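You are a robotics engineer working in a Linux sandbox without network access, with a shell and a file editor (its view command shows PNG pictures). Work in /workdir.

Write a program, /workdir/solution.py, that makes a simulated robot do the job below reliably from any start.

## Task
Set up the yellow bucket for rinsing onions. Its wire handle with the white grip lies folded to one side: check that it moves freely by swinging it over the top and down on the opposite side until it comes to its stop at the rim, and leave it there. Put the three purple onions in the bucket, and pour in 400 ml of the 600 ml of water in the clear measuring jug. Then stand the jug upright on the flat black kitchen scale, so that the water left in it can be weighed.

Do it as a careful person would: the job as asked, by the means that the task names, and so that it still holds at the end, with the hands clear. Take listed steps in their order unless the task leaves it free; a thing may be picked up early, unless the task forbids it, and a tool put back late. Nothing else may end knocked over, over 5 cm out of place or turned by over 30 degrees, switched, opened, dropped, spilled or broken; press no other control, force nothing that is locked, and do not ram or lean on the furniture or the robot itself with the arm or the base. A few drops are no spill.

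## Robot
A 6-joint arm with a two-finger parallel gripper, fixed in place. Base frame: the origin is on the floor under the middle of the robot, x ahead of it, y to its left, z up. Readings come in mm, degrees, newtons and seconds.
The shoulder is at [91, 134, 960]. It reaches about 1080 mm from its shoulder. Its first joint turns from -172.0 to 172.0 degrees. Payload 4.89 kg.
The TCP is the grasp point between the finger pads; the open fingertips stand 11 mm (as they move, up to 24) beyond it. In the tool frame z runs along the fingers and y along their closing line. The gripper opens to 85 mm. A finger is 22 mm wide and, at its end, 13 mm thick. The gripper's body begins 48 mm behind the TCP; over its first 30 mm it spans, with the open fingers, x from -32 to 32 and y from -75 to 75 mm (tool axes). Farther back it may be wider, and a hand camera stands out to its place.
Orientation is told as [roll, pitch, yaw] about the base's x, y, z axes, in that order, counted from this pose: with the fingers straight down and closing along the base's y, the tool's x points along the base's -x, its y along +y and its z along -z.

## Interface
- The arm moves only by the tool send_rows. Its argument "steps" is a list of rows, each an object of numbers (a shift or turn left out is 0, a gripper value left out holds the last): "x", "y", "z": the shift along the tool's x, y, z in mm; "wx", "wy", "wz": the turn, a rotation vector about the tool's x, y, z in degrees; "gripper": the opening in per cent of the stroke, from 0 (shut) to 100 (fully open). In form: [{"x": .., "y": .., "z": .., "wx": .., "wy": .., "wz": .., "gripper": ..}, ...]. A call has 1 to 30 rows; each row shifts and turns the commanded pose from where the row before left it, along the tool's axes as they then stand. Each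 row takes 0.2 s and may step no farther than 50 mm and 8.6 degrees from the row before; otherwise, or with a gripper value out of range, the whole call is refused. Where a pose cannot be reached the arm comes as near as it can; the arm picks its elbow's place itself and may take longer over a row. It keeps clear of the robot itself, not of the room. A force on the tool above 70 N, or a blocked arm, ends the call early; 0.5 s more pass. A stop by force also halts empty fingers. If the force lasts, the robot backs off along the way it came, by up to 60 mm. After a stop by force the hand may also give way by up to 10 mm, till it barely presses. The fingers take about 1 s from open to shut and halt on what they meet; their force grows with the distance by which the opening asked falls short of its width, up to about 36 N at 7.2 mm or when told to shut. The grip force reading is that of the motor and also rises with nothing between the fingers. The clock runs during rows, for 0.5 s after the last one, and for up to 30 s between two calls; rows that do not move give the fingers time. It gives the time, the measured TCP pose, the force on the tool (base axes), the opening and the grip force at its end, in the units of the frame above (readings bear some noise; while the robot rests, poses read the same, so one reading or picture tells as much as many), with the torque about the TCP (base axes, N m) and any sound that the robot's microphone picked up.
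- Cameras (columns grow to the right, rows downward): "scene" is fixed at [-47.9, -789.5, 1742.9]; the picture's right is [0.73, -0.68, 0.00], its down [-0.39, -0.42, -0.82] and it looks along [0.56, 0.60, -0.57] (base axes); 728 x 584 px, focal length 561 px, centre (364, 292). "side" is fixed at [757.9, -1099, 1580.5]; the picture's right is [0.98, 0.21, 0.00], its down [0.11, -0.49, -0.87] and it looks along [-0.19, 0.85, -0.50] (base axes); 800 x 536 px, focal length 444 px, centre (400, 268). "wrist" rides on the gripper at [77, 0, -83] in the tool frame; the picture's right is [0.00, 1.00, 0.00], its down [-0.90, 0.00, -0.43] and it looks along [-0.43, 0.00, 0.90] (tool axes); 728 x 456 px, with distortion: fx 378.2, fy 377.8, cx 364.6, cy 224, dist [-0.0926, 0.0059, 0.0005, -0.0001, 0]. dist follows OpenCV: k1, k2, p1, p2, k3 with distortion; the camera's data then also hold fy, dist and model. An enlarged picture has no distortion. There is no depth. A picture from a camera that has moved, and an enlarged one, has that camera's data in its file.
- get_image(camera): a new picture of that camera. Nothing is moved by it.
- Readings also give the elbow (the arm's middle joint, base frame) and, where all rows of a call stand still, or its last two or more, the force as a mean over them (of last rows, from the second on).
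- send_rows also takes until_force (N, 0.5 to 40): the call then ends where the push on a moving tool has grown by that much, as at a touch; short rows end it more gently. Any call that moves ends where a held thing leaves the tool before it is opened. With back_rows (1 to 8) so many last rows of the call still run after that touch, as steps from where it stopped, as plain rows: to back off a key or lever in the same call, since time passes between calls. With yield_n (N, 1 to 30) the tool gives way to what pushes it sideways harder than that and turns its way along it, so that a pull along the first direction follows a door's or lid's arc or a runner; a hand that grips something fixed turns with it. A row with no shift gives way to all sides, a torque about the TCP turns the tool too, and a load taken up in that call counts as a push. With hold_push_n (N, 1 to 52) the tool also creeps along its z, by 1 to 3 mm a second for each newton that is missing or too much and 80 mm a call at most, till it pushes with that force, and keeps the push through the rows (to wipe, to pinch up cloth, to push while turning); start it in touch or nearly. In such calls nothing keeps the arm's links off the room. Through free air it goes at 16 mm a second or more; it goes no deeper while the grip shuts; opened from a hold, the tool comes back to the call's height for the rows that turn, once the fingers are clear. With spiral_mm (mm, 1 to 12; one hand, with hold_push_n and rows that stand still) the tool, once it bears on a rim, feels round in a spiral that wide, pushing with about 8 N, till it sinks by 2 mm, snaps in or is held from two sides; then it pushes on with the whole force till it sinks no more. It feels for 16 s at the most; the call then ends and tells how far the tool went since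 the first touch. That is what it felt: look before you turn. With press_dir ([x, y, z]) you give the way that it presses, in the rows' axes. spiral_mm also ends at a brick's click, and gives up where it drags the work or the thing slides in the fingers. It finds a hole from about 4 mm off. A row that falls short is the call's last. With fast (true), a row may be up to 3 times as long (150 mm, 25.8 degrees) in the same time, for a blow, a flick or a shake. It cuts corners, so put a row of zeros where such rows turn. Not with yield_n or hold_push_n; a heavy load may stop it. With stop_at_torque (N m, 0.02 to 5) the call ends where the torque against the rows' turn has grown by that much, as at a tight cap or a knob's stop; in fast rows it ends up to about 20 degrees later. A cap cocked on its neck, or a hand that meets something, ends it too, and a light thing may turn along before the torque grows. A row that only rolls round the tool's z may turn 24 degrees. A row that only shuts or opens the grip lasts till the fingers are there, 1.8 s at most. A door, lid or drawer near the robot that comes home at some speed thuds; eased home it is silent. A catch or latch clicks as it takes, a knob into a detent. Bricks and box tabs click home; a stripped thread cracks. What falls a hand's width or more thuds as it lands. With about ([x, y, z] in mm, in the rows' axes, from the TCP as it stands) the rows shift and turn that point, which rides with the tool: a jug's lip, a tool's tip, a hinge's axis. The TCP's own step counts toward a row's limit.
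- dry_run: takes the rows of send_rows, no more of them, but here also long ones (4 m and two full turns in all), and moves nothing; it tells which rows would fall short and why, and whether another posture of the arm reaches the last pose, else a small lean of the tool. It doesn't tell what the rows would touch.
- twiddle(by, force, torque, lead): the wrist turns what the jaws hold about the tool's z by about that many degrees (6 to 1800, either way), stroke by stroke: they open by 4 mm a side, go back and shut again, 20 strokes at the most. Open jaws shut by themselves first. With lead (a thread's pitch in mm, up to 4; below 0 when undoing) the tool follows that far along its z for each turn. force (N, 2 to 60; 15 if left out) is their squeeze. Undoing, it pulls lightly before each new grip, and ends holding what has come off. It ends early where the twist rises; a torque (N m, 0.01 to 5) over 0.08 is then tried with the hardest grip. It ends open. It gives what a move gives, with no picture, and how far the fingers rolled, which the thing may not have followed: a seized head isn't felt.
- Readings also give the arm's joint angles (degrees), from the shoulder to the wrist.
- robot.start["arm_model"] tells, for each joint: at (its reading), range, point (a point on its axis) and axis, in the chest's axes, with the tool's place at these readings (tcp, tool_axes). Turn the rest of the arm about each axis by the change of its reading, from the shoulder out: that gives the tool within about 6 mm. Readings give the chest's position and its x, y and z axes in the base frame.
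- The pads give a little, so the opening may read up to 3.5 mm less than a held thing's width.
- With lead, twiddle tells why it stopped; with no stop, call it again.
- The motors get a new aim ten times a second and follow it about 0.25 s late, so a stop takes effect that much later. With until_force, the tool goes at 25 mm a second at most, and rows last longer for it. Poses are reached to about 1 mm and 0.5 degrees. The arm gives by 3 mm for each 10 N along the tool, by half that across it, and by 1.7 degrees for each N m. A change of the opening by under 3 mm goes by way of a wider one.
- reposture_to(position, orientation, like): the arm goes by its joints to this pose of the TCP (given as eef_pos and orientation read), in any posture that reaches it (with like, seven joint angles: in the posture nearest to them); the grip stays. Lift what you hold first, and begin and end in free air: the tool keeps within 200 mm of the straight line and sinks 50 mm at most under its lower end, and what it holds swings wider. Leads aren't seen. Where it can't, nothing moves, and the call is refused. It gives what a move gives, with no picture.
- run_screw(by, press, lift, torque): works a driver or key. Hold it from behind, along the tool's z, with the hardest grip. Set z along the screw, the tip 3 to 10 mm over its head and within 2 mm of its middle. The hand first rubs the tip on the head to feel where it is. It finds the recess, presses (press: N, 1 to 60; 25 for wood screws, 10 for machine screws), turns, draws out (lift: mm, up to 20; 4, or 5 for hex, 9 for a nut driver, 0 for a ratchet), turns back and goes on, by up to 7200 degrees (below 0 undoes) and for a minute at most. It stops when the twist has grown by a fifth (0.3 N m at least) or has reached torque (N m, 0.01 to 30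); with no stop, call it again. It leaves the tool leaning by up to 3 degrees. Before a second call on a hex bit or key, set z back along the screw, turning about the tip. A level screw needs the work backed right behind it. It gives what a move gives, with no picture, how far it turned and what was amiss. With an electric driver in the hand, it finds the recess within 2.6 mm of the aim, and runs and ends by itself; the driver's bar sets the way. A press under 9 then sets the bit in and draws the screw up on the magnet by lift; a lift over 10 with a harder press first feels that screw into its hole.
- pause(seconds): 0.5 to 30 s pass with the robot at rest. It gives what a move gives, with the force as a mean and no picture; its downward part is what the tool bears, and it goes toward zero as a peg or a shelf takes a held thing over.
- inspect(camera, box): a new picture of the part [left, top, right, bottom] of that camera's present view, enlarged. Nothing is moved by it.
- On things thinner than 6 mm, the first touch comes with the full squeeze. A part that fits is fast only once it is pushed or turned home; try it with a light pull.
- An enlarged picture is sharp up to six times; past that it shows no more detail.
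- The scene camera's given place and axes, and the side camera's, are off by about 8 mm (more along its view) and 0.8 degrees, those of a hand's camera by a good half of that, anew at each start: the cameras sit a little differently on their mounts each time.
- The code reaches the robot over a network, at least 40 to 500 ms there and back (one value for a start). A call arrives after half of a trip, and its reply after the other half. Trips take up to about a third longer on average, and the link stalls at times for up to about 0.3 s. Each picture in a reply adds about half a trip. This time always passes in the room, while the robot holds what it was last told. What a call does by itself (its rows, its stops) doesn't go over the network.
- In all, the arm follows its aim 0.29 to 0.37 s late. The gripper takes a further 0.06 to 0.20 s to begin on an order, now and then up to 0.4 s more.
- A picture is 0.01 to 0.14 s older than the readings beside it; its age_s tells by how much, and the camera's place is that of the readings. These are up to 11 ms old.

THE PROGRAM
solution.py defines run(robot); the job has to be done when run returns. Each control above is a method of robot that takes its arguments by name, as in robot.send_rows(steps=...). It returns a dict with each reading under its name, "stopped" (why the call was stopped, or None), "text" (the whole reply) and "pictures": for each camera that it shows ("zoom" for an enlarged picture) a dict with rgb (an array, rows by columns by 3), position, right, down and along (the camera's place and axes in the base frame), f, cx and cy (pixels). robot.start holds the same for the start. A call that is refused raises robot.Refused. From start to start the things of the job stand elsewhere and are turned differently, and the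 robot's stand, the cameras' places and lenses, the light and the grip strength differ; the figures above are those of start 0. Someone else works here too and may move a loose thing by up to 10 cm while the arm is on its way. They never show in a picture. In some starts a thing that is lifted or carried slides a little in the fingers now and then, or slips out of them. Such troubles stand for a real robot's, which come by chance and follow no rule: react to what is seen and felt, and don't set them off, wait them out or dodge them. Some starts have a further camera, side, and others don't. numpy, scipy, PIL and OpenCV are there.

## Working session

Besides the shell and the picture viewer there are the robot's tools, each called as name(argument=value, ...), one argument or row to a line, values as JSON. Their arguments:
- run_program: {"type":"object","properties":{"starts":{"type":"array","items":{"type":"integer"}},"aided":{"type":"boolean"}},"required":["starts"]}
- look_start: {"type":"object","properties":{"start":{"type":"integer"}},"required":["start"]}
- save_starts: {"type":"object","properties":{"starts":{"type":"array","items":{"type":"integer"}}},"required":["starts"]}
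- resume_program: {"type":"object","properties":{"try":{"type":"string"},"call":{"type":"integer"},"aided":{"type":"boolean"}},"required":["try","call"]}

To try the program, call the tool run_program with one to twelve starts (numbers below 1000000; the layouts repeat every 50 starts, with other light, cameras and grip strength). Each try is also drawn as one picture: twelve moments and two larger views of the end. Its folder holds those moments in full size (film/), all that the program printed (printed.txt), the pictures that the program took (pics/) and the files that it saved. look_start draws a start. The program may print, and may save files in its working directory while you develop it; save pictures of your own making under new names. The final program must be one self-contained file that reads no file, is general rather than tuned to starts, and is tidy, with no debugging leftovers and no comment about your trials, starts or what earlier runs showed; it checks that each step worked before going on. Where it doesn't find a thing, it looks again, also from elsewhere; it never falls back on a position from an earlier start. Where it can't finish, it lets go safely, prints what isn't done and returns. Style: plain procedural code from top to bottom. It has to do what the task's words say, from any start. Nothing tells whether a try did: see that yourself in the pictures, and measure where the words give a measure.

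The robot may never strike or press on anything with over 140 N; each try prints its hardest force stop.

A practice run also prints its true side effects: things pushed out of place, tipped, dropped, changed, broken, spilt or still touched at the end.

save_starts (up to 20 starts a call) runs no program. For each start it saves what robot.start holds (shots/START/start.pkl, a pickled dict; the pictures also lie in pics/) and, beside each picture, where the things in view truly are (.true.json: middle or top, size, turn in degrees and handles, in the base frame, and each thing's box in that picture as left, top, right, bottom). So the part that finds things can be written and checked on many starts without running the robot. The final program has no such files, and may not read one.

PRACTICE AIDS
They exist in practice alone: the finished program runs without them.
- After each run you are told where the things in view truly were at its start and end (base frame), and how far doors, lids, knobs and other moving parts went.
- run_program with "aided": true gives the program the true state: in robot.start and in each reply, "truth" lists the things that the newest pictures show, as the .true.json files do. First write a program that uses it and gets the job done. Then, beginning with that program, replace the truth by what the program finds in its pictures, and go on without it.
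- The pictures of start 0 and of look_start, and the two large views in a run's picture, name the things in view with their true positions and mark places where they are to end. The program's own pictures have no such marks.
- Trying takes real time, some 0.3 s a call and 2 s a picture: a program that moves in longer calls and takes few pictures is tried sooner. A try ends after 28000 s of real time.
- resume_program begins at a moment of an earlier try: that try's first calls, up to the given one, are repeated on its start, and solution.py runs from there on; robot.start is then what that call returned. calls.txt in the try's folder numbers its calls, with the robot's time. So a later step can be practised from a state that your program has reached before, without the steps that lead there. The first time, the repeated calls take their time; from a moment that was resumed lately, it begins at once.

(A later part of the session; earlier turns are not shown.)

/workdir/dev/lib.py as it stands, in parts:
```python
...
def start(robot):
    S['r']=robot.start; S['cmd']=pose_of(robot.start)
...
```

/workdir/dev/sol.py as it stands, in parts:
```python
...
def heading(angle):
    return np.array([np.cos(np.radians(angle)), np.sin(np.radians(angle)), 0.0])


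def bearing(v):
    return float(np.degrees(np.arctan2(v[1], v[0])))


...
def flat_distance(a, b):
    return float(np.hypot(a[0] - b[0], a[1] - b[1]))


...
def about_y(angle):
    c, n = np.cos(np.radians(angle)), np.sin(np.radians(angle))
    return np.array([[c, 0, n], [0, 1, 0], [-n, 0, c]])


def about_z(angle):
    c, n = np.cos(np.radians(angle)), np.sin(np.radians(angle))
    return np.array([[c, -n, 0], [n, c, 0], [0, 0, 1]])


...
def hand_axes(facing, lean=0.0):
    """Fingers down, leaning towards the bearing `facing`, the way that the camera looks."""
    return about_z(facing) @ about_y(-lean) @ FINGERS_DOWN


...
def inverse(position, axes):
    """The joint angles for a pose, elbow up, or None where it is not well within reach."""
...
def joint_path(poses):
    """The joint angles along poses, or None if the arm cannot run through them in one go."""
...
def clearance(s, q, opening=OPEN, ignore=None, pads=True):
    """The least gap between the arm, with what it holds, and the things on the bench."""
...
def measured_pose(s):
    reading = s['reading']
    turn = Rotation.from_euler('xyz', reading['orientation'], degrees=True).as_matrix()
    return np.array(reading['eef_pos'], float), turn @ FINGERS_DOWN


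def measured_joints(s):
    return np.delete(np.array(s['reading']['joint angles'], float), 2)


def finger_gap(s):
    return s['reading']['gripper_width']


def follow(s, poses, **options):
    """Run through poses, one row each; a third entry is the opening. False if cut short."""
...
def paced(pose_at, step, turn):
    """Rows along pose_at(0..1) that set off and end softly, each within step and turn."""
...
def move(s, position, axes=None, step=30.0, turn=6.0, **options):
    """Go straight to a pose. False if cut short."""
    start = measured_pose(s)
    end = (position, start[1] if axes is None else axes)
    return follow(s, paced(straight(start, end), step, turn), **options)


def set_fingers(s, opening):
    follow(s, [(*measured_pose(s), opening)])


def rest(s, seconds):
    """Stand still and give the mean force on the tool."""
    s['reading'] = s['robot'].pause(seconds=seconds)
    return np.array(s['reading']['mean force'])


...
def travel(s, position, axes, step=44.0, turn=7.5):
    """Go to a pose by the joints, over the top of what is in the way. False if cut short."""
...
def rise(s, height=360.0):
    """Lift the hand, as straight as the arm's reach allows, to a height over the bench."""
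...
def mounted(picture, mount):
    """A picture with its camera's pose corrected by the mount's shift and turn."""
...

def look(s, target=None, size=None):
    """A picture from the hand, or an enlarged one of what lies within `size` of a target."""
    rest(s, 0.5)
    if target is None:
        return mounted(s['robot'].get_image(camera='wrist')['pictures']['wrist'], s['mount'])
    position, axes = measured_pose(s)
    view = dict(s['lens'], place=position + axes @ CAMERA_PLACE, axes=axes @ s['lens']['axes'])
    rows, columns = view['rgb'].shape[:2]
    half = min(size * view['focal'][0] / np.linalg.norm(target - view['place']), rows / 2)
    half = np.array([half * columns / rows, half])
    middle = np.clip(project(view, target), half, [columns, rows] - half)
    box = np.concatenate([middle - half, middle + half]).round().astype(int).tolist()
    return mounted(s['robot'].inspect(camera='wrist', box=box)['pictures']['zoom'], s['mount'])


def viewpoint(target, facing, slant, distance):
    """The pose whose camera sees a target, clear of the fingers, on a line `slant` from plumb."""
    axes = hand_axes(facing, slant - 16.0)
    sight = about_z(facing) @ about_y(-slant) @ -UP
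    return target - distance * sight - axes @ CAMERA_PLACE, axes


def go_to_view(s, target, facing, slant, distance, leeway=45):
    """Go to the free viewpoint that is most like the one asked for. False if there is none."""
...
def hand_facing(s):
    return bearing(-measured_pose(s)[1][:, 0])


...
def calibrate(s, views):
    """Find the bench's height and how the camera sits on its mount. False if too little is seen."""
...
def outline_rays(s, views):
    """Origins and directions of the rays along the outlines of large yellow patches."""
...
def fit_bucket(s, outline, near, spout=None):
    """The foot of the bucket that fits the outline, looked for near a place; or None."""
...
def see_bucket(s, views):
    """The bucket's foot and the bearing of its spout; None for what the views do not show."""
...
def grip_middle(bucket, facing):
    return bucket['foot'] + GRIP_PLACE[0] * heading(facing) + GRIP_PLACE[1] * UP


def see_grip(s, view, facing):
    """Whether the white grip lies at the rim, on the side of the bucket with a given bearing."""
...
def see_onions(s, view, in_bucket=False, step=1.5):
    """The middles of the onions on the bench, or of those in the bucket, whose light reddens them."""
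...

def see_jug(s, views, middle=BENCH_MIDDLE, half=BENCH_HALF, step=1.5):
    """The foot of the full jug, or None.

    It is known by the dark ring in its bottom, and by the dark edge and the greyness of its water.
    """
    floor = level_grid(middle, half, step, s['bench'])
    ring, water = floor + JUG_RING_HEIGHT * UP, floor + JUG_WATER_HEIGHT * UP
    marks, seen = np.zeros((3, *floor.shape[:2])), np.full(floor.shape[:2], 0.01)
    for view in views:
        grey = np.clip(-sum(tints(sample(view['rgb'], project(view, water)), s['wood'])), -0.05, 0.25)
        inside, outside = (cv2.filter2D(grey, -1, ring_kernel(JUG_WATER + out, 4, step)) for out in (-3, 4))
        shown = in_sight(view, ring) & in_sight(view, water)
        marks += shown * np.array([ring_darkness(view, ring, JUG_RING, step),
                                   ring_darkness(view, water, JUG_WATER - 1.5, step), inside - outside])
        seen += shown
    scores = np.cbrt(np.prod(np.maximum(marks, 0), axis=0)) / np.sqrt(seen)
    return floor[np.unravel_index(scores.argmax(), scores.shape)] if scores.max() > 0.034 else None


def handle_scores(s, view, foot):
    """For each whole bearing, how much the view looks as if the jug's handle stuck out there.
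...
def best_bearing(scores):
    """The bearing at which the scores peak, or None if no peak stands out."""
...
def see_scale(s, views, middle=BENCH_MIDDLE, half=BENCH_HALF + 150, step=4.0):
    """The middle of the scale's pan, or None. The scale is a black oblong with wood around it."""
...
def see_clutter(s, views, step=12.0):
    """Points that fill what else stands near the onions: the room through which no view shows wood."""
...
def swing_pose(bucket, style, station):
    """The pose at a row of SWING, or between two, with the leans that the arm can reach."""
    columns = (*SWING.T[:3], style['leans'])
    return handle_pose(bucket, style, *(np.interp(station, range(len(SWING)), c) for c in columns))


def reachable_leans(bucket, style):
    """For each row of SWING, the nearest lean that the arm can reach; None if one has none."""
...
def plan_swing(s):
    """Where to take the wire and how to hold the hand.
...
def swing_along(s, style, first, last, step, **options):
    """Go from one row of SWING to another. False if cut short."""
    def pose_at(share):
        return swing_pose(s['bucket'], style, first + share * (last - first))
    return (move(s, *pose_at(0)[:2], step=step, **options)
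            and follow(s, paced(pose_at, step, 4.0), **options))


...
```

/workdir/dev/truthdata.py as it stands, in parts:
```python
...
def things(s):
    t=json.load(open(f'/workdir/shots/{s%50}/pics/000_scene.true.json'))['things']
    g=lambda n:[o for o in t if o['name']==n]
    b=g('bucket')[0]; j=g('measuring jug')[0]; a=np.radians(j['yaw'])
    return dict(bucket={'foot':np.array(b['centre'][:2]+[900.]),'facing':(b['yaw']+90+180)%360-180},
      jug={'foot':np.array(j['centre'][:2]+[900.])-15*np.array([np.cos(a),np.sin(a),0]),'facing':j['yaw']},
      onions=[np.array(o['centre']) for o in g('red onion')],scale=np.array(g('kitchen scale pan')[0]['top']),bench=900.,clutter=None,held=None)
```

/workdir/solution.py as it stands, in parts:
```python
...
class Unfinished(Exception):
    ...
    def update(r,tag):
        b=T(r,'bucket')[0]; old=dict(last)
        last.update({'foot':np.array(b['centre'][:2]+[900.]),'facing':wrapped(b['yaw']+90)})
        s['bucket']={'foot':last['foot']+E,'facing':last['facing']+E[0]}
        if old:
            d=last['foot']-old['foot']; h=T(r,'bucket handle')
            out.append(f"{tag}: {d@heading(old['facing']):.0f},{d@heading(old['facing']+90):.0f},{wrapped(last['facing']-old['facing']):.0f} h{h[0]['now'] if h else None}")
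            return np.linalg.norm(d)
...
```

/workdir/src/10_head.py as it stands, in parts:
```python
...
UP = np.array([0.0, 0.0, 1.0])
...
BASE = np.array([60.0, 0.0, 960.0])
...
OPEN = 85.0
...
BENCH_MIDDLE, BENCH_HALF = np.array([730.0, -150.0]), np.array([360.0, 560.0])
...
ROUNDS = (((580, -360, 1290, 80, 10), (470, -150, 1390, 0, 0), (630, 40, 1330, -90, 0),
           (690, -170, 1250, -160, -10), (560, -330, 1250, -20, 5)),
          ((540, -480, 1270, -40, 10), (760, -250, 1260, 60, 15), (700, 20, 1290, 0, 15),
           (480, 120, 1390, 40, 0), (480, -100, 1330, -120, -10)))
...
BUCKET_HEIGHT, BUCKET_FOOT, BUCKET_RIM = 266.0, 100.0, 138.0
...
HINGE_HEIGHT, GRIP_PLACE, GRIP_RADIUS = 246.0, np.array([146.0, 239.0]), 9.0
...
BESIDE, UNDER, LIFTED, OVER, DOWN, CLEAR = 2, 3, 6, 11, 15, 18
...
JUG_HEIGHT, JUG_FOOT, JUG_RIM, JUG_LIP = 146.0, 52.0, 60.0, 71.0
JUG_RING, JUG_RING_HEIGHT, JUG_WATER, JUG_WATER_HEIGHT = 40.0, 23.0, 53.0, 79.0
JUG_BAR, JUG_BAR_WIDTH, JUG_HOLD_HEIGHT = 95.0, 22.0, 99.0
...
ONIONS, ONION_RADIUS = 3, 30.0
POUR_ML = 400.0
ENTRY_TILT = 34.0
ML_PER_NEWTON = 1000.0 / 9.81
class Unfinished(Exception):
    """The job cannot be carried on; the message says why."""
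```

View /workdir/m.png

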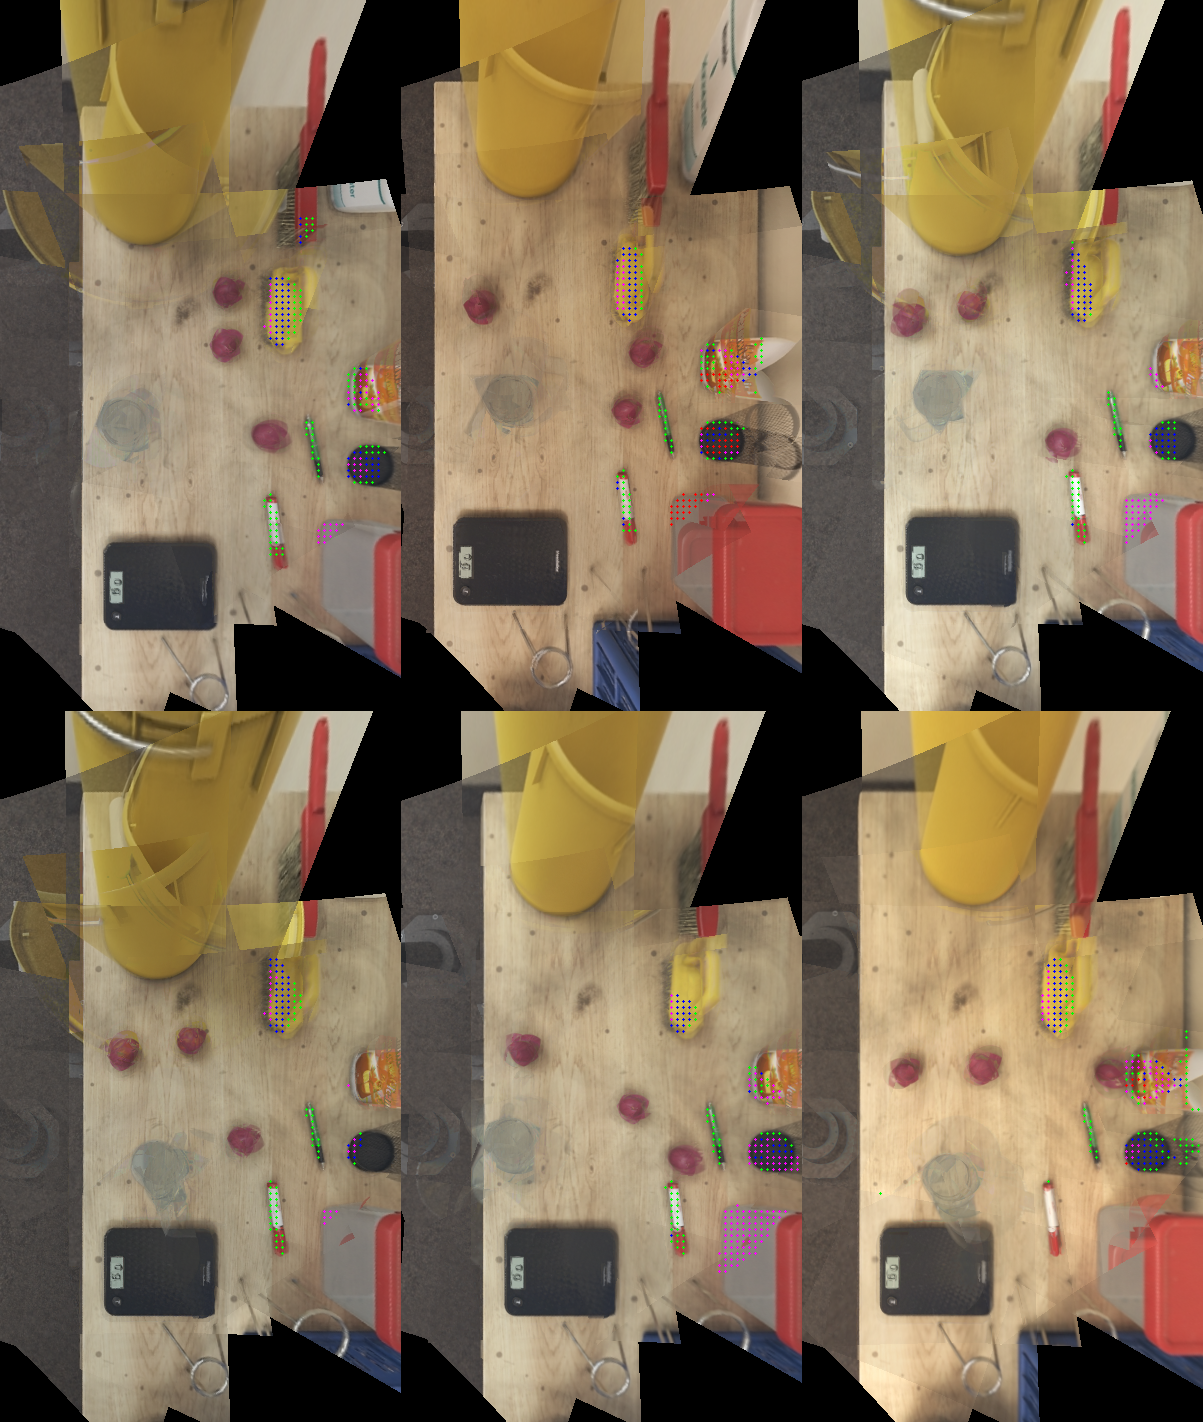

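```bash
cd /workdir; python3 - <<'EOF'
p='src/10_head.py'; t=open(p).read()
t=t.replace("(760, -250, 1260, 60, 15)","(740, -230, 1250, 30, 20)")
open(p,'w').write(t)

p='src/30_camera.py'; t=open(p).read()
a=t.index("def look("); b=t.index("def viewpoint(")
t=t[:a]+'''def look(s):
    rest(s, 0.5)
    return mounted(s['robot'].get_image(camera='wrist')['pictures']['wrist'], s['mount'])


'''+t[b:]
open(p,'w').write(t)

p='src/40_things.py'; t=open(p).read()
t=t.replace("def see_jug(s, views, middle=BENCH_MIDDLE, half=BENCH_HALF, step=1.5):","def see_jug(s, views, middle=BENCH_MIDDLE, half=BENCH_HALF, least=0.034, step=1.5):")
t=t.replace("if scores.max() > 0.034 else None","if scores.max() > least else None")
open(p,'w').write(t)
EOF
cat > src/45_find.py <<'EOF'


# ---------------------------------------------------------------- going to look

def look_round(s, places):
    rise(s)
    views = []
    for x, y, z, facing, lean in places:
        travel(s, np.array([x, y, z], float), hand_axes(facing, lean))
        views.append(look(s))
    return views


def onions_on_bench(s, views):
    """Each onion once, as seen from most nearly above, the nearest to the robot first."""
    sightings = [(flat_distance(onion, view['place']), onion) for view in views for onion in see_onions(s, view)]
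    onions = []
    for _, onion in sorted(sightings, key=lambda sighting: sighting[0]):
        if all(flat_distance(onion, other) > 45 for other in onions):
            onions.append(onion)
    return sorted(onions, key=lambda onion: flat_distance(onion, BASE))


def survey(s):
    """Calibrate the camera on the bench and find the things of the job."""
    views, missing = [], ['the bench']
    for places in ROUNDS:
        views += look_round(s, places)
        if not calibrate(s, views):
            continue
        views = [mounted(view['raw'], s['mount']) for view in views]
        bucket, spout = see_bucket(s, views)
        jug, s['pan'], s['onions'] = see_jug(s, views), see_scale(s, views), onions_on_bench(s, views)
        found = {'the bucket': bucket, 'the jug': jug, 'the scale': s['pan'], 'the onions': s['onions'] or None}
        missing = [name for name, place in found.items() if place is None]
        if not missing and len(s['onions']) >= ONIONS:
            break
    if missing:
        raise Unfinished(' and '.join(missing) + ' could not be found')
    s['bucket'], s['jug'] = {'foot': bucket, 'spout': spout}, {'foot': jug, 'facing': None}
    s['clutter'] = see_clutter(s, views)


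def find_bucket(s, with_spout=False):
    """Measure the bucket afresh; its spout takes at least two views that agree."""
    rise(s)
    bucket, views = s['bucket'], []
    for turn in (0, 70, -70, 140, -140, 0):
        go_to_view(s, bucket['foot'] + HINGE_HEIGHT * UP, bearing(bucket['foot'] - BASE) + turn, 20, 360)
        view = look(s)
        foot, _ = see_bucket(s, [view])
        if foot is None:
            continue
        views = views + [view] if flat_distance(foot, bucket['foot']) < 8 else [view]
        bucket['foot'] = foot
        if not with_spout:
            return
        foot, spout = see_bucket(s, views) if len(views) > 1 else (None, None)
        if spout is not None:
            bucket.update(foot=foot, spout=spout)
            return
    raise Unfinished('the bucket could not be found again')


def bucket_in_place(s, leeway):
    """Look from where the hand is. If the bucket has hardly moved, note its place and say so."""
    foot = fit_bucket(s, outline_rays(s, [look(s)]), s['bucket']['foot'], s['bucket']['spout'])
    if foot is None or flat_distance(foot, s['bucket']['foot']) > leeway:
        return False
    s['bucket']['foot'] = foot
    return True


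def grip_lies_at(s, side):
    """Go and see whether the handle's grip lies at the rim on one side of the bucket."""
    for turn, slant in ((0, 25), (60, 35), (-60, 35)):
        if go_to_view(s, grip_middle(s['bucket'], side), side + 180 + turn, slant, 230, 90):
            if see_grip(s, look(s), side):
                return True
    return False


def find_onions(s):
    """Search the bench again for onions. False if there are none."""
    for places in ROUNDS:
        s['onions'] = onions_on_bench(s, look_round(s, places))
        if s['onions']:
            return True
    return False


def sight_onion(s):
    """Look from where the hand is for the first onion, and note where it is; None if it is gone."""
    onion, *others = s['onions']
    seen = [place for place in see_onions(s, look(s)) if all(flat_distance(place, other) > 35 for other in others)]
    onion = min(seen, key=lambda place: flat_distance(place, onion), default=None)
    s['onions'] = others if onion is None else [onion] + others
    return onion


def count_onions_in_bucket(s):
    count = 0
    for turn in (0, 120):
        go_to_view(s, s['bucket']['foot'] + ONION_RADIUS * UP, hand_facing(s) + turn, 0, 440, 180)
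        view = look(s)
        foot, _ = see_bucket(s, [view])
        if foot is not None:
            s['bucket']['foot'] = foot
            count = max(count, len(see_onions(s, view, in_bucket=True)))
        if count >= ONIONS:
            break
    return count


def find_jug(s):
    """Measure the jug afresh, and the bearing of its handle from at least three views that agree."""
    rise(s)
    jug, scores = s['jug'], []
    jug['facing'] = None
    for turn, slant in 2 * ((150, 0), (90, 15), (0, 10), (-90, 15), (-150, 0)):
        go_to_view(s, jug['foot'] + JUG_WATER_HEIGHT * UP, bearing(jug['foot'] - BASE) + turn, slant, 320)
        view = look(s)
        foot = see_jug(s, [view])
        if foot is None:
            foot, view = see_jug(s, look_round(s, ROUNDS[len(scores) % 2])), None
        if foot is None:
            continue
        if flat_distance(foot, jug['foot']) > 6:
            scores = []
        jug['foot'] = foot
        if view is not None:
            scores.append(handle_scores(s, view, foot))
        if len(scores) >= 3:
            jug['facing'] = best_bearing(np.mean(scores, axis=0))
            if jug['facing'] is not None:
                return
    raise Unfinished("the jug's handle could not be made out")


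def jug_in_place(s):
    """Look from where the hand is whether the jug still stands where it was measured."""
    foot = see_jug(s, [look(s)], s['jug']['foot'], (160, 160), least=0.015)
    return foot is not None and flat_distance(foot, s['jug']['foot']) < 6


def find_scale(s):
    for turn in (0, 60, -60):
        go_to_view(s, s['pan'], bearing(s['pan'] - BASE) + turn, 15, 380)
        pan = see_scale(s, [look(s)])
        if pan is not None:
            s['pan'] = pan
            return
    raise Unfinished('the scale could not be found again')
EOF
cat >> src/50_steps.py <<'EOF'


def carry_handle_over(s):
    """Lift the wire on a finger, carry it over the top and lower it to its stop. False if that failed."""
    style = plan_swing(s)
    if not (travel(s, *swing_pose(s['bucket'], style, 0)[:2]) and bucket_in_place(s, 6)
            and swing_along(s, style, 0, BESIDE, 10, until_force=4) and bucket_in_place(s, 6)):
        return False
    if not (swing_along(s, style, BESIDE, UNDER, 4) and swing_along(s, style, UNDER, LIFTED, 5)
            and swing_along(s, style, LIFTED, OVER, 8) and bucket_in_place(s, 25)):
        set_fingers(s, OPEN)
        return False
    leans = reachable_leans(s['bucket'], style)
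    if leans is not None:
        style['leans'][OVER + 1:] = leans[OVER + 1:]
    if not swing_along(s, style, OVER, DOWN, 6, until_force=4):
        position = measured_pose(s)[0]
        move(s, position + 18 * heading(bearing(position - s['bucket']['foot'])), step=6)
        return False
    return swing_along(s, style, DOWN, CLEAR, 8)


def swing_handle(s):
    """Swing the handle from the side where it lies to the other, and see that it lies there."""
    bucket, folded = s['bucket'], None
    for attempt in range(5):
        if attempt or bucket['spout'] is None:
            find_bucket(s, with_spout=True)
        if folded is None:
            folded = next((turn for turn in (0, 180) if grip_lies_at(s, bucket['spout'] + turn)), None)
            if folded is None:
                continue
        elif grip_lies_at(s, bucket['spout'] + folded + 180):
            return
        bucket['facing'] = bucket['spout'] + folded
        if carry_handle_over(s) and grip_lies_at(s, bucket['facing'] + 180):
            return
    raise Unfinished("the handle's grip is not seen on the opposite side")
EOF
cat > src/60_steps.py <<'EOF'


# ---------------------------------------------------------------- the onions

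def plan_onion_grasp(s, onion, blocked):
    """The hand's axes that leave most room around an onion, unlike those that were blocked."""
    roll, best = measured_joints(s)[5], None
    for lean, facing in itertools.product((0, 12, -12, 24, -24, 36), range(-180, 180, 15)):
        axes = hand_axes(facing, lean)
        path = joint_path([(onion - back * axes[:, 2], axes) for back in (0, 40, 85, 130)])
        if path is None:
            continue
        gap = min(clearance(s, q, ignore=onion) for q in path)
        score = min(gap, 15) + 0.3 * min(gap, 40) - 0.3 * abs(lean) - abs(path[0, 5] - roll) / 50
        score -= 20 * sum(abs(axes[:, 1] @ other[:, 1]) > 0.85 for other in blocked)
        if best is None or score > best[0]:
            best = (score, axes)
    if best is None:
        raise Unfinished('an onion is out of reach')
    return best[1]


def holds_onion(s):
    return 40 < finger_gap(s) < 78


def take_onion(s, blocked):
    """Close in on the first onion, looking again at each stage, and lift it. False if that failed."""
    onion = s['onions'][0]
    axes = plan_onion_grasp(s, onion, blocked)
    if not travel(s, onion - 130 * axes[:, 2], axes):
        return False
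    for back in (55, 3, None):
        before, onion = onion, sight_onion(s)
        if onion is None or flat_distance(onion, before) > 15:
            return False
        if back and not move(s, onion - back * axes[:, 2], step=20, until_force=5):
            blocked.append(axes)
            return False
    s['taken_at'] = measured_pose(s)
    set_fingers(s, 0)
    if not holds_onion(s):
        blocked.append(axes)
        return False
    s['held'], s['onions'] = np.array([[0, 0, 3, ONION_RADIUS + 3]]), s['onions'][1:]
    return move(s, onion - 130 * axes[:, 2], step=20) and holds_onion(s)


def plan_release(s):
    """The lowest pose in the bucket to let an onion go."""
    foot, roll, best = s['bucket']['foot'], measured_joints(s)[5], None
    for lean, facing, shift in itertools.product((0, 10, -10), range(-180, 180, 20), (15, 35)):
        axes, lowest = hand_axes(facing, lean), None
        for height in (320, 260, 200, *range(150, 50, -15)):
            place = foot + shift * heading(facing) + height * UP
            q = inverse(place, axes)
            if q is None or clearance(s, q) < 12:
                break
            lowest = (height + abs(q[5] - roll) / 20 + 0.3 * abs(lean), place, axes)
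        if lowest and (best is None or lowest[0] < best[0]):
            best = lowest
    if best is None or best[1][2] > foot[2] + 200:
        raise Unfinished('the hand cannot reach down into the bucket')
    return best[1:]


def lay_onion_in_bucket(s):
    """Carry the held onion down into the bucket and let it go. False if it slipped on the way."""
    for attempt in range(4):
        if attempt:
            find_bucket(s)
        place, axes = plan_release(s)
        above = np.append(place[:2], s['bench'] + 320)
        if travel(s, above, axes) and bucket_in_place(s, 8):
            move(s, place, step=20, until_force=3)
            if measured_pose(s)[0][2] < place[2] + 45:
                set_fingers(s, OPEN)
                s['held'] = None
                move(s, above)
                return True
        set_fingers(s, 0)
        if not holds_onion(s):
            return False
    raise Unfinished('the hand does not get into the bucket')


def load_onions(s):
    """Put the onions in the bucket one by one, and count them there."""
    laid, blocked = 0, []
    for _ in range(12):
        if laid >= ONIONS or not s['onions']:
            count = count_onions_in_bucket(s)
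            if count >= ONIONS:
                return
            if not find_onions(s):
                if laid >= ONIONS:
                    return
                raise Unfinished(f'only {count} onions are in the bucket, and no more are to be seen')
            laid = count
        if take_onion(s, blocked) and lay_onion_in_bucket(s):
            laid, blocked = laid + 1, []
        else:
            s['held'] = None
            set_fingers(s, OPEN)
            rise(s, 200)
    raise Unfinished('an onion could not be taken')
EOF
cat > src/70_jug.py <<'EOF'


# ---------------------------------------------------------------- the jug

def jug_hand_axes(spout, tilt, hold):
    """The hand on the jug's handle, the spout towards a bearing and tipped down by `tilt`.

    A hold tells on which side the camera is (roll) and how the fingers slant along the handle.
    """
    return about_z(spout) @ about_y(tilt + hold['slant']) @ hand_axes(hold['roll'])


def standing_pose(foot, spout, hold):
    """The hand on the handle of the upright jug whose foot is at a place."""
    return foot - JUG_BAR * heading(spout) + JUG_HOLD_HEIGHT * UP, jug_hand_axes(spout, 0, hold)


def pouring_pose(bucket, spout, tilt, hold):
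    """The hand with the jug's lip over the bucket and all of the jug just above the rim."""
    turn = about_z(spout) @ about_y(tilt)
    drop = (turn @ [JUG_LIP - JUG_FOOT, 0, JUG_HEIGHT])[2]
    lip = bucket['foot'] - 10 * heading(spout) + (BUCKET_HEIGHT + 20 + max(drop, 10)) * UP
    position = lip + turn @ [-JUG_LIP - JUG_BAR, 0, JUG_HOLD_HEIGHT - JUG_HEIGHT]
    return position, jug_hand_axes(spout, tilt, hold)


def jug_balls(hold):
    """Balls in the tool frame that stand for the held jug."""
    balls = [(*(out * heading(angle) + height * UP), 20)
             for angle in range(0, 360, 45) for out, height in ((34, 18), (38, 72), (42, 128))]
    balls = np.array(balls + [(JUG_LIP - 15, 0, JUG_HEIGHT - 12, 16), (-JUG_BAR, 0, 50, 16)])
    position, axes = standing_pose(np.zeros(3), 0, hold)
    return np.column_stack([(balls[:, :3] - position) @ axes, balls[:, 3]])


def entry_poses(bucket, spout, hold, pull):
    """The way from upright, `pull` nearer to the robot, to the tilt at which water is yet to run."""
    inwards = -heading(bearing(bucket['foot'] - BASE))

    def pose_at(share):
        position, axes = pouring_pose(bucket, spout, ENTRY_TILT * share, hold)
        return position + pull * (1 - share) * inwards, axes
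    return pose_at


def plan_pour(s, hold):
    """The spout's bearing for the pour and the way into it, or None."""
    bucket, now, best = s['bucket'], measured_joints(s), (np.inf, None)
    for spout, pull in itertools.product(range(-180, 180, 10), range(0, 241, 40)):
        entry = entry_poses(bucket, spout, hold, pull)
        poses = [entry(share) for share in np.linspace(0, 1, 6)]
        path = joint_path(poses + [pouring_pose(bucket, spout, tilt, hold) for tilt in range(40, 81, 10)])
        if path is None:
            continue
        cost = np.abs(path[:, 4] - 90).max() + abs(path[0, 5] - now[5]) / 8 + pull / 10
        cost += 3 * max(0, 25 - path[:, 2].min())
        if cost < best[0] and min(clearance(s, q, JUG_BAR_WIDTH, ignore=s['jug']) for q in path) > 5:
            best = (cost, (spout, entry))
    return best[1]


def plan_standing(s, foot, hold):
    """The pose that stands the jug at a place with the hand on the robot's side of it, or None."""
    for turn in sorted(range(-135, 136, 15), key=abs):
        position, axes = standing_pose(foot, bearing(foot - BASE) + turn, hold)
        path = joint_path([(position + height * UP, axes) for height in (0, 60, 120)])
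        if path is not None and np.abs(path[:, 5]).max() < 150:
            return position, axes
    return None


def plan_hold(s):
    """How to take the jug's handle so that the hand has room, and can pour and reach the scale."""
    jug = s['jug']
    for slant, roll in itertools.product((0, 12, -12, 24, -24), (0, 180)):
        hold = {'slant': slant, 'roll': roll}
        position, axes = standing_pose(jug['foot'], jug['facing'] + 180, hold)
        path = joint_path([(position + height * UP, axes) for height in (0, 60, 120)])
        if (path is not None and min(clearance(s, q, ignore=jug) for q in path) > 8
                and plan_standing(s, s['pan'], hold) and plan_pour(s, hold)):
            return hold
    raise Unfinished("the jug's handle is out of reach")


def load(s, seconds):
    """What the hand bears, in grams or millilitres."""
    return -rest(s, seconds)[2] * ML_PER_NEWTON


def holds_jug(s):
    return abs(finger_gap(s) - JUG_BAR_WIDTH) < 6


def take_jug(s):
    """Take the jug by its handle from above, lift it a little and feel that it hangs in the hand."""
    for _ in range(5):
        find_jug(s)
        s['hold'] = plan_hold(s)
        position, axes = standing_pose(s['jug']['foot'], s['jug']['facing'] + 180, s['hold'])
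        if (travel(s, position + 120 * UP, axes) and jug_in_place(s)
                and move(s, position + 65 * UP, step=20, until_force=3) and jug_in_place(s)
                and move(s, position, step=20, until_force=3)):
            empty = load(s, 3)
            set_fingers(s, 0)
            if holds_jug(s) and move(s, position + 25 * UP, step=5) and load(s, 3) > empty + 600:
                s['held'], s['taken_at'], s['jug'] = jug_balls(s['hold']), (position, axes), None
                return
            move(s, position, step=5, until_force=3)
        set_fingers(s, OPEN)
    raise Unfinished('the jug could not be taken')


def bring_jug_to_bucket(s):
    """Hold the upright jug ready by the bucket, seen to be in its place; gives the pour's plan."""
    for _ in range(4):
        plan = plan_pour(s, s['hold'])
        if plan is None:
            raise Unfinished('the arm cannot tip the jug over the bucket')
        if not travel(s, *plan[1](0), step=25, turn=4):
            raise Unfinished('the jug did not get to the bucket')
        foot, _ = see_bucket(s, [look(s)])
        if foot is None or flat_distance(foot, s['bucket']['foot']) < 15:
            return plan
        s['bucket']['foot'] = foot
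    raise Unfinished('the bucket does not stay in its place')


def pour(s):
    """Tip the jug by ever smaller steps till the hand bears POUR_ML less."""
    spout, entry = bring_jug_to_bucket(s)
    full, tilt, poured = load(s, 15), ENTRY_TILT, 0.0
    going = follow(s, paced(entry, 15, 2))
    while going and poured < POUR_ML - 8 and tilt < 80:
        tilt += np.clip((POUR_ML - poured) / 30, 0.3, 5)
        going = move(s, *pouring_pose(s['bucket'], spout, tilt, s['hold']), turn=1)
        rest(s, 4)
        poured = full - load(s, 3 if poured < 250 else 10)
    follow(s, paced(lambda share: pouring_pose(s['bucket'], spout, tilt + share * (ENTRY_TILT - tilt), s['hold']), 20, 3))
    follow(s, paced(lambda share: entry(1 - share), 20, 3))
    poured = full - load(s, 10)
    print(f'poured {poured:.0f} ml')
    if not holds_jug(s) or poured < POUR_ML - 40:
        raise Unfinished(f'{poured:.0f} ml were poured')


def set_down(s, position, axes):
    """Lower the held thing till it stands, let go and lift the hand. False if it met nothing there."""
    travel(s, position + 60 * UP, axes, step=30, turn=5)
    look(s)
    touched = not move(s, position - 12 * UP, step=8, until_force=3)
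    landed = touched and abs(measured_pose(s)[0][2] - position[2]) < 15
    set_fingers(s, OPEN)
    s['held'] = None
    move(s, measured_pose(s)[0] + 120 * UP, step=20)
    return landed


def stand_jug_on_scale(s):
    if not set_down(s, *plan_standing(s, s['pan'], s['hold'])):
        raise Unfinished('the jug did not come to stand on the scale')
    look(s)
    s['jug'] = {'foot': s['pan'], 'facing': None}
    go_to_view(s, s['pan'] + 80 * UP, hand_facing(s), 0, 320, 180)
    look(s)
EOF
cat > src/90_run.py <<'EOF'


# ---------------------------------------------------------------- the job

def let_go(s):
    """Put what the hand holds back where it was taken, and lift the open hand clear."""
    if s['held'] is not None:
        rise(s)
        set_down(s, *s['taken_at'])
    set_fingers(s, OPEN)
    rise(s)


def run(robot):
    s = {'robot': robot, 'reading': robot.start, 'mount': np.zeros(6), 'bench': BASE[2] - 60,
         'bucket': None, 'jug': None, 'onions': [], 'clutter': None, 'held': None}
    undone = ['swing the handle over', 'put the onions in the bucket', 'pour the water', 'stand the jug on the scale']
    try:
        survey(s)
        swing_handle(s)
        undone.pop(0)
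        load_onions(s)
        undone.pop(0)
        find_scale(s)
        take_jug(s)
        pour(s)
        undone.pop(0)
        stand_jug_on_scale(s)
        print('The job is done.')
    except (Unfinished, robot.Refused) as trouble:
        print(f"Not done: {', '.join(undone)}. Why: {trouble}.")
        let_go(s)
EOF
cat > dev/logwrap.py <<'EOF'


import pickle, traceback, time as _time, inspect as _inspect
_run = run
_notes = []
_W = [None]
def _fmt(v):
    if isinstance(v, np.ndarray): return str(np.round(v, 1).tolist()) if v.size < 7 else 'arr'
    if isinstance(v, (float, np.floating)): return '%.1f' % v
    if isinstance(v, (list, tuple)): return '[' + ','.join(_fmt(x) for x in v[:6]) + ']'
    if isinstance(v, dict): return 'view' if 'rgb' in v else '{' + ','.join(f'{k}:{_fmt(x)}' for k, x in v.items() if k != 'leans') + '}'
    return 'fn' if callable(v) else str(v)
def _trace(name):
    f = globals()[name]
    def g(*a, **k):
        t = _time.process_time(); r = f(*a, **k); w = _W[0]
        _notes.append(f"{len(w.log)-1:4d} t={w.log[-1][2].get('t', 0):6.1f} {name} -> {_fmt(r)}  ({_time.process_time()-t:.1f}s)")
        if name == 'survey': pickle.dump({k: a[0][k] for k in ('wood', 'mount', 'bench')}, open('cal.pkl', 'wb'))
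        return r
    globals()[name] = g
for _n in [n for n, f in list(globals().items()) if _inspect.isfunction(f) and (n.startswith(('see_', 'find_', 'take_', 'count_', 'lay_', 'carry_', 'plan_swing', 'plan_hold', 'plan_pour', 'plan_release', 'measure_')) or n in ('survey', 'calibrate', 'fit_bucket', 'bucket_in_place', 'jug_in_place', 'grip_lies_at', 'best_bearing', 'load', 'set_down', 'sight_onion'))]: _trace(_n)
class _Log:
    def __init__(self, robot): self._r = robot; self.start = robot.start; self.Refused = robot.Refused; self.log = [('start', {}, {k: v for k, v in robot.start.items() if k != 'pictures'})]
    def __getattr__(self, name):
        f = getattr(self._r, name)
        def call(**kw):
            r = f(**kw)
            self.log.append((name, kw, {k: v for k, v in r.items() if k != 'pictures'}))
            if r.get('stopped'): _notes.append(f"{len(self.log)-1:4d} STOP {r['stopped']} at {r.get('eef_pos')} gap {r.get('gripper_width')}")
            return r
        return call
def run(robot):
    w = _W[0] = _Log(robot)
    try: _run(w)
    finally:
        pickle.dump(w.log, open('log.pkl', 'wb')); open('notes.txt', 'w').write('\n'.join(_notes) + '\n')
EOF
cat > build.sh <<'EOF'
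cd /workdir; cat src/*.py > dev/sol.py; if [ "$1" = final ]; then cp dev/sol.py solution.py; else cat src/*.py dev/logwrap.py > solution.py; fi; python3 -m pyflakes dev/sol.py 2>/dev/null; python3 -c "import sys; sys.path.insert(0,'dev'); import sol"
EOF
sh build.sh; cat > dev/plan_all.py <<'EOF'
import sys,time; sys.path.insert(0,'/workdir/dev')
import numpy as np,sol,truthdata
rng=np.random.default_rng(int(sys.argv[2]) if len(sys.argv)>2 else 0); D=float(sys.argv[1])
def shift(): return D*sol.heading(rng.uniform(0,360))
for st in range(50):
    s=truthdata.things(st); s['pan']=s['scale']; s['reading']={'joint angles':[0,0,0,60,60,90,0]}
    s['bucket']['foot']+=shift(); s['jug']['foot']+=shift(); s['onions']=[o+shift() for o in s['onions']]
    out=[st]; t=time.time()
    sol.travel=lambda s,p,a,**k:(p,a)
    for side in (0,180):
        f=s['bucket']['facing']+side; g=sol.grip_middle(s['bucket'],f); r=sol.go_to_view(s,g,f+180,25,230,90)
        if r:
            c=r[0]+r[1]@sol.CAMERA_PLACE-g; out.append('g%.0f'%np.degrees(np.arctan2(c@sol.heading(f),c[2])))
        else: out.append('NOVIEW')
    for o in s['onions']:
        try:
            a=sol.plan_onion_grasp(s,o,[]); out.append('o%.0f'%sol.clearance(s,sol.inverse(o,a),ignore=o))
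        except sol.Unfinished: out.append('NOONION')
    s['onions']=[]; s['held']=np.array([[0,0,3,33]])
    try: out.append('r%.0f'%(sol.plan_release(s)[0][2]-900))
    except sol.Unfinished: out.append('NOREL')
    s['held']=None
    try:
        h=sol.plan_hold(s); s['held']=sol.jug_balls(h); s['jug']=None; p=sol.plan_pour(s,h); out+=[(h['slant'],h['roll']),p[0] if p else 'NOPOUR']
    except sol.Unfinished: out.append('NOHOLD')
    print(*out,'%.1fs'%(time.time()-t),end=' || ' if st%2==0 else '\n')
EOF
python3 dev/plan_all.py 0
```

```text
0 g15 g25 o46 o37 o82 r75 (0, 0) -60 2.7s || 1 g25 g24 o76 o48 o82 r75 (0, 0) 160 3.6s
2 g15 g25 o34 o58 o55 r75 (0, 0) -70 3.7s || 3 g25 g25 o75 o45 o91 r75 (0, 0) -50 4.2s
4 g25 g25 o28 o44 o93 r75 (0, 0) -30 4.1s || 5 g24 g25 o88 o42 o32 r75 (0, 0) -10 4.0s
6 g25 g25 o51 o18 o88 r75 (0, 0) -60 3.8s || 7 g25 g22 o59 o41 o79 r75 (0, 0) 150 3.3s
8 g15 g25 o40 o8 o52 r75 (0, 0) -60 3.7s || 9 g22 g25 o51 o43 o51 r75 (0, 0) -70 3.7s
10 g15 g25 o47 o56 o83 r75 (0, 0) -50 3.9s || 11 g25 g25 o73 o99 o63 r75 (0, 0) -60 4.2s
12 g15 g25 o73 o43 o39 r75 (0, 0) -50 3.7s || 13 g25 g25 o59 o42 o44 r75 (0, 0) -40 4.4s
14 g15 g25 o58 o57 o47 r75 (0, 0) -60 3.9s || 15 g15 g25 o98 o76 o60 r75 (0, 0) -50 3.5s
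16 g15 g25 o49 o45 o28 r75 (0, 0) -50 3.5s || 17 g25 g7 o60 o43 o36 r75 (12, 180) -170 3.6s
18 g15 g25 o47 o33 o57 r75 (0, 0) 160 3.9s || 19 g25 g25 o30 o57 o77 r75 (0, 0) -40 2.7s
20 g22 g25 o92 o67 o48 r75 (0, 0) -60 2.5s || 21 g25 g15 o62 o37 o34 r75 (0, 0) -50 2.4s
22 g25 g25 o42 o47 o59 r75 (0, 0) -30 2.5s || 23 g15 g25 o35 o48 o73 r75 (0, 0) 160 2.2s
24 g25 g25 o50 o43 o64 r75 (0, 180) -170 2.3s || 25 g25 g25 o54 o59 o55 r75 (0, 0) -60 2.2s
26 g25 g25 o71 o41 o51 r75 (0, 0) -70 2.6s || 27 g24 g25 o45 o23 o57 r75 (0, 0) -50 2.4s
28 g25 g25 o39 o47 o39 r75 (0, 0) -50 2.5s || 29 g25 g25 o37 o45 o42 r75 (0, 0) -20 2.5s
30 g25 g15 o88 o51 o72 r75 (0, 0) -60 2.3s || 31 g15 g25 o72 o78 o76 r75 (0, 0) -70 2.4s
32 g24 g25 o72 o42 o46 r75 (0, 0) -40 2.4s || 33 g22 g25 o115 o87 o51 r75 (0, 0) -50 2.2s
34 g25 g25 o59 o45 o44 r75 (0, 0) -40 2.4s || 35 g15 g25 o17 o49 o35 r75 (0, 0) -140 2.2s
36 g15 g25 o121 o75 o32 r75 (0, 0) -50 2.3s || 37 g15 g25 o69 o33 o20 r75 (0, 0) -50 2.3s
38 g25 g15 o38 o38 o85 r75 (0, 0) -70 2.3s || 39 g25 g10 o110 o31 o38 r75 (0, 0) 150 2.3s
40 g25 g25 o42 o28 o71 r75 (0, 0) -50 2.3s || 41 g25 g15 o46 o37 o41 r75 (0, 0) -70 2.5s
42 g15 g25 o45 o51 o42 r75 (0, 0) -50 3.1s || 43 g15 g25 o33 o44 o75 r75 (0, 0) -40 3.7s
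44 NOVIEW g25 o31 o79 o48 r75 (0, 0) 150 2.5s || 45 g25 g7 o78 o77 o108 r75 (0, 180) -160 2.3s
46 g0 g25 o76 o78 o104 r75 (0, 0) 150 2.6s || 47 g25 g15 o103 o55 o23 r75 (0, 0) 160 4.0s
48 g25 g15 o44 o57 o16 r75 (0, 0) -60 2.5s || 49 g15 g25 o67 o50 o72 r75 (0, 0) -50 3.1s
```

run_program(
  starts=[0,44,46,17],
)

```text
start 0: the program ran to its end; ended at 237 s after 94 calls; force stops 0; side effects: none; picture: runs/021_start0/film.png
truly, at the start (base frame, mm): bucket handle middle [752.0, 172.0, 1138.0], turned to -93.0 degrees (shut 93.0, open -93.0); red onion middle [769.0, -133.0, 932.0], turned -38.0 degrees; bucket middle [619.0, 173.0, 1032.0], turned -90.0 degrees; red onion middle [775.0, -32.0, 931.0], turned 8.0 degrees; red onion middle [851.0, -309.0, 926.0], turned 114.0 degrees; measuring jug middle [583.0, -273.0, 972.0], turned 48.0 degrees; kitchen scale pan top [662.0, -600.0, 918.0], turned -90.0 degrees
truly, at the end (base frame, mm): bucket handle middle [486.0, 178.0, 1138.0], turned to 93.0 degrees (shut 93.0, open -93.0); red onion middle [769.0, -133.0, 932.0], turned -38.0 degrees; bucket middle [618.0, 176.0, 1032.0], turned -91.0 degrees; red onion middle [774.0, -33.0, 931.0], turned 9.0 degrees; red onion middle [851.0, -309.0, 926.0], turned 114.0 degrees; measuring jug middle [583.0, -273.0, 972.0], turned 48.0 degrees; kitchen scale pan top [662.0, -600.0, 918.0], turned -90.0 degrees; scrubbing brush middle [874.0, -67.0, 942.0], turned -90.0 degrees; spray bottle trigger middle [1054.0, -183.0, 1125.0], turned to -0.0 degrees (shut 0.0, open 20.0); hand brush middle [909.0, 200.0, 939.0], turned -90.0 degrees; lid middle [1044.0, 220.0, 1160.0], turned -90.0 degrees
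truly, parts that move: bucket handle turns from 93 (shut) to -93 (open) degrees: -93 at the start, -93 to 93 on the way, 93 at the end; spray bottle trigger turns from 0 (shut) to 20 (open) degrees: -0 at the start, -0 to -0 on the way, -0 at the end; left packing bench drawer slides from 0 (shut) to 415 (open) mm: 0 at the start, 0 to 0 on the way, 0 at the end
Not done: put the onions in the bucket, pour the water, stand the jug on the scale. Why: the hand does not get into the bucket.

start 44: the program ran to its end; ended at 244 s after 115 calls; force stops 0; side effects: none; picture: runs/021_start44/film.png
truly, at the start (base frame, mm): bucket handle middle [776.0, 297.0, 1138.0], turned to -93.0 degrees (shut 93.0, open -93.0); red onion middle [573.0, -120.0, 932.0], turned -125.0 degrees; bucket middle [651.0, 253.0, 1032.0], turned -71.0 degrees; red onion middle [780.0, -232.0, 931.0], turned -167.0 degrees; red onion middle [878.0, -334.0, 926.0], turned -7.0 degrees; measuring jug middle [548.0, -285.0, 972.0], turned 88.0 degrees; kitchen scale pan top [662.0, -550.0, 918.0], turned -90.0 degrees
truly, at the end (base frame, mm): bucket handle middle [776.0, 297.0, 1138.0], turned to -93.0 degrees (shut 93.0, open -93.0); red onion middle [573.0, -120.0, 932.0], turned -125.0 degrees; bucket middle [651.0, 253.0, 1032.0], turned -71.0 degrees; red onion middle [780.0, -232.0, 931.0], turned -167.0 degrees; red onion middle [878.0, -334.0, 926.0], turned -7.0 degrees; measuring jug middle [548.0, -285.0, 972.0], turned 88.0 degrees; kitchen scale pan top [662.0, -550.0, 918.0], turned -90.0 degrees
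truly, parts that move: bucket handle turns from 93 (shut) to -93 (open) degrees: -93 at the start, -93 to -93 on the way, -93 at the end; kitchen scale tare button slides from 0 (shut) to 2 (open) mm: -0 at the start, -0 to -0 on the way, -0 at the end; spray bottle trigger turns from 0 (shut) to 20 (open) degrees: -0 at the start, -0 to -0 on the way, -0 at the end
Not done: swing the handle over, put the onions in the bucket, pour the water, stand the jug on the scale. Why: the handle's grip is not seen on the opposite side.

start 46: the program ran to its end; ended at 252 s after 137 calls; force stops 0; side effects: none; picture: runs/021_start46/film.png
truly, at the start (base frame, mm): bucket handle middle [802.0, 273.0, 1138.0], turned to -93.0 degrees (shut 93.0, open -93.0); red onion middle [685.0, -155.0, 932.0], turned -119.0 degrees; bucket middle [669.0, 274.0, 1032.0], turned -90.0 degrees; red onion middle [537.0, -163.0, 931.0], turned -74.0 degrees; red onion middle [928.0, -164.0, 926.0], turned -13.0 degrees; measuring jug middle [632.0, -375.0, 972.0], turned -11.0 degrees; kitchen scale pan top [612.0, -550.0, 918.0], turned -90.0 degrees
truly, at the end (base frame, mm): bucket handle middle [802.0, 273.0, 1138.0], turned to -93.0 degrees (shut 93.0, open -93.0); red onion middle [685.0, -155.0, 932.0], turned -119.0 degrees; bucket middle [669.0, 274.0, 1032.0], turned -90.0 degrees; red onion middle [537.0, -163.0, 931.0], turned -74.0 degrees; red onion middle [928.0, -164.0, 926.0], turned -13.0 degrees; measuring jug middle [632.0, -375.0, 972.0], turned -11.0 degrees; kitchen scale pan top [612.0, -550.0, 918.0], turned -90.0 degrees
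truly, parts that move: bucket handle turns from 93 (shut) to -93 (open) degrees: -93 at the start, -93 to -93 on the way, -93 at the end; kitchen scale tare button slides from 0 (shut) to 2 (open) mm: -0 at the start, -0 to -0 on the way, -0 at the end; spray bottle trigger turns from 0 (shut) to 20 (open) degrees: -0 at the start, -0 to -0 on the way, -0 at the end
Not done: swing the handle over, put the onions in the bucket, pour the water, stand the jug on the scale. Why: the handle's grip is not seen on the opposite side.

start 17: the program ran to its end; ended at 630 s after 321 calls; force stops 0; side effects: none; picture: runs/021_start17/film.png
truly, at the start (base frame, mm): bucket handle middle [719.0, 93.0, 1138.0], turned to -93.0 degrees (shut 93.0, open -93.0); red onion middle [610.0, -14.0, 932.0], turned -47.0 degrees; bucket middle [711.0, 225.0, 1032.0], turned -177.0 degrees; red onion middle [752.0, -35.0, 931.0], turned -92.0 degrees; red onion middle [764.0, -228.0, 926.0], turned -101.0 degrees; measuring jug middle [592.0, -234.0, 972.0], turned 25.0 degrees; kitchen scale pan top [662.0, -550.0, 918.0], turned -90.0 degrees
truly, at the end (base frame, mm): bucket handle middle [709.0, 360.0, 1138.0], turned to 93.0 degrees (shut 93.0, open -93.0); red onion middle [708.0, 217.0, 936.0], turned -12.0 degrees; bucket middle [715.0, 228.0, 1032.0], turned -177.0 degrees; red onion middle [751.0, 165.0, 934.0], turned -101.0 degrees; red onion middle [764.0, -228.0, 926.0], turned -101.0 degrees; measuring jug middle [592.0, -234.0, 972.0], turned 25.0 degrees; kitchen scale pan top [662.0, -550.0, 918.0], turned -90.0 degrees; spray bottle trigger middle [1054.0, -133.0, 1125.0], turned to -0.0 degrees (shut 0.0, open 20.0);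 scrubbing brush middle [874.0, -17.0, 942.0], turned -90.0 degrees; spray bottle middle [1054.0, -170.0, 1035.0], turned -90.0 degrees; pen middle [954.0, -290.0, 905.0], turned -78.0 degrees; marker pen middle [874.0, -450.0, 909.0], turned -82.0 degrees
truly, parts that move: bucket handle turns from 93 (shut) to -93 (open) degrees: -93 at the start, -93 to 93 on the way, 93 at the end; kitchen scale tare button slides from 0 (shut) to 2 (open) mm: -0 at the start, -0 to -0 on the way, -0 at the end; spray bottle trigger turns from 0 (shut) to 20 (open) degrees: -0 at the start, -0 to -0 on the way, -0 at the end; left packing bench drawer slides from 0 (shut) to 415 (open) mm: 0 at the start, 0 to 0 on the way, 0 at the end
Not done: put the onions in the bucket, pour the water, stand the jug on the scale. Why: an onion could not be taken.
```

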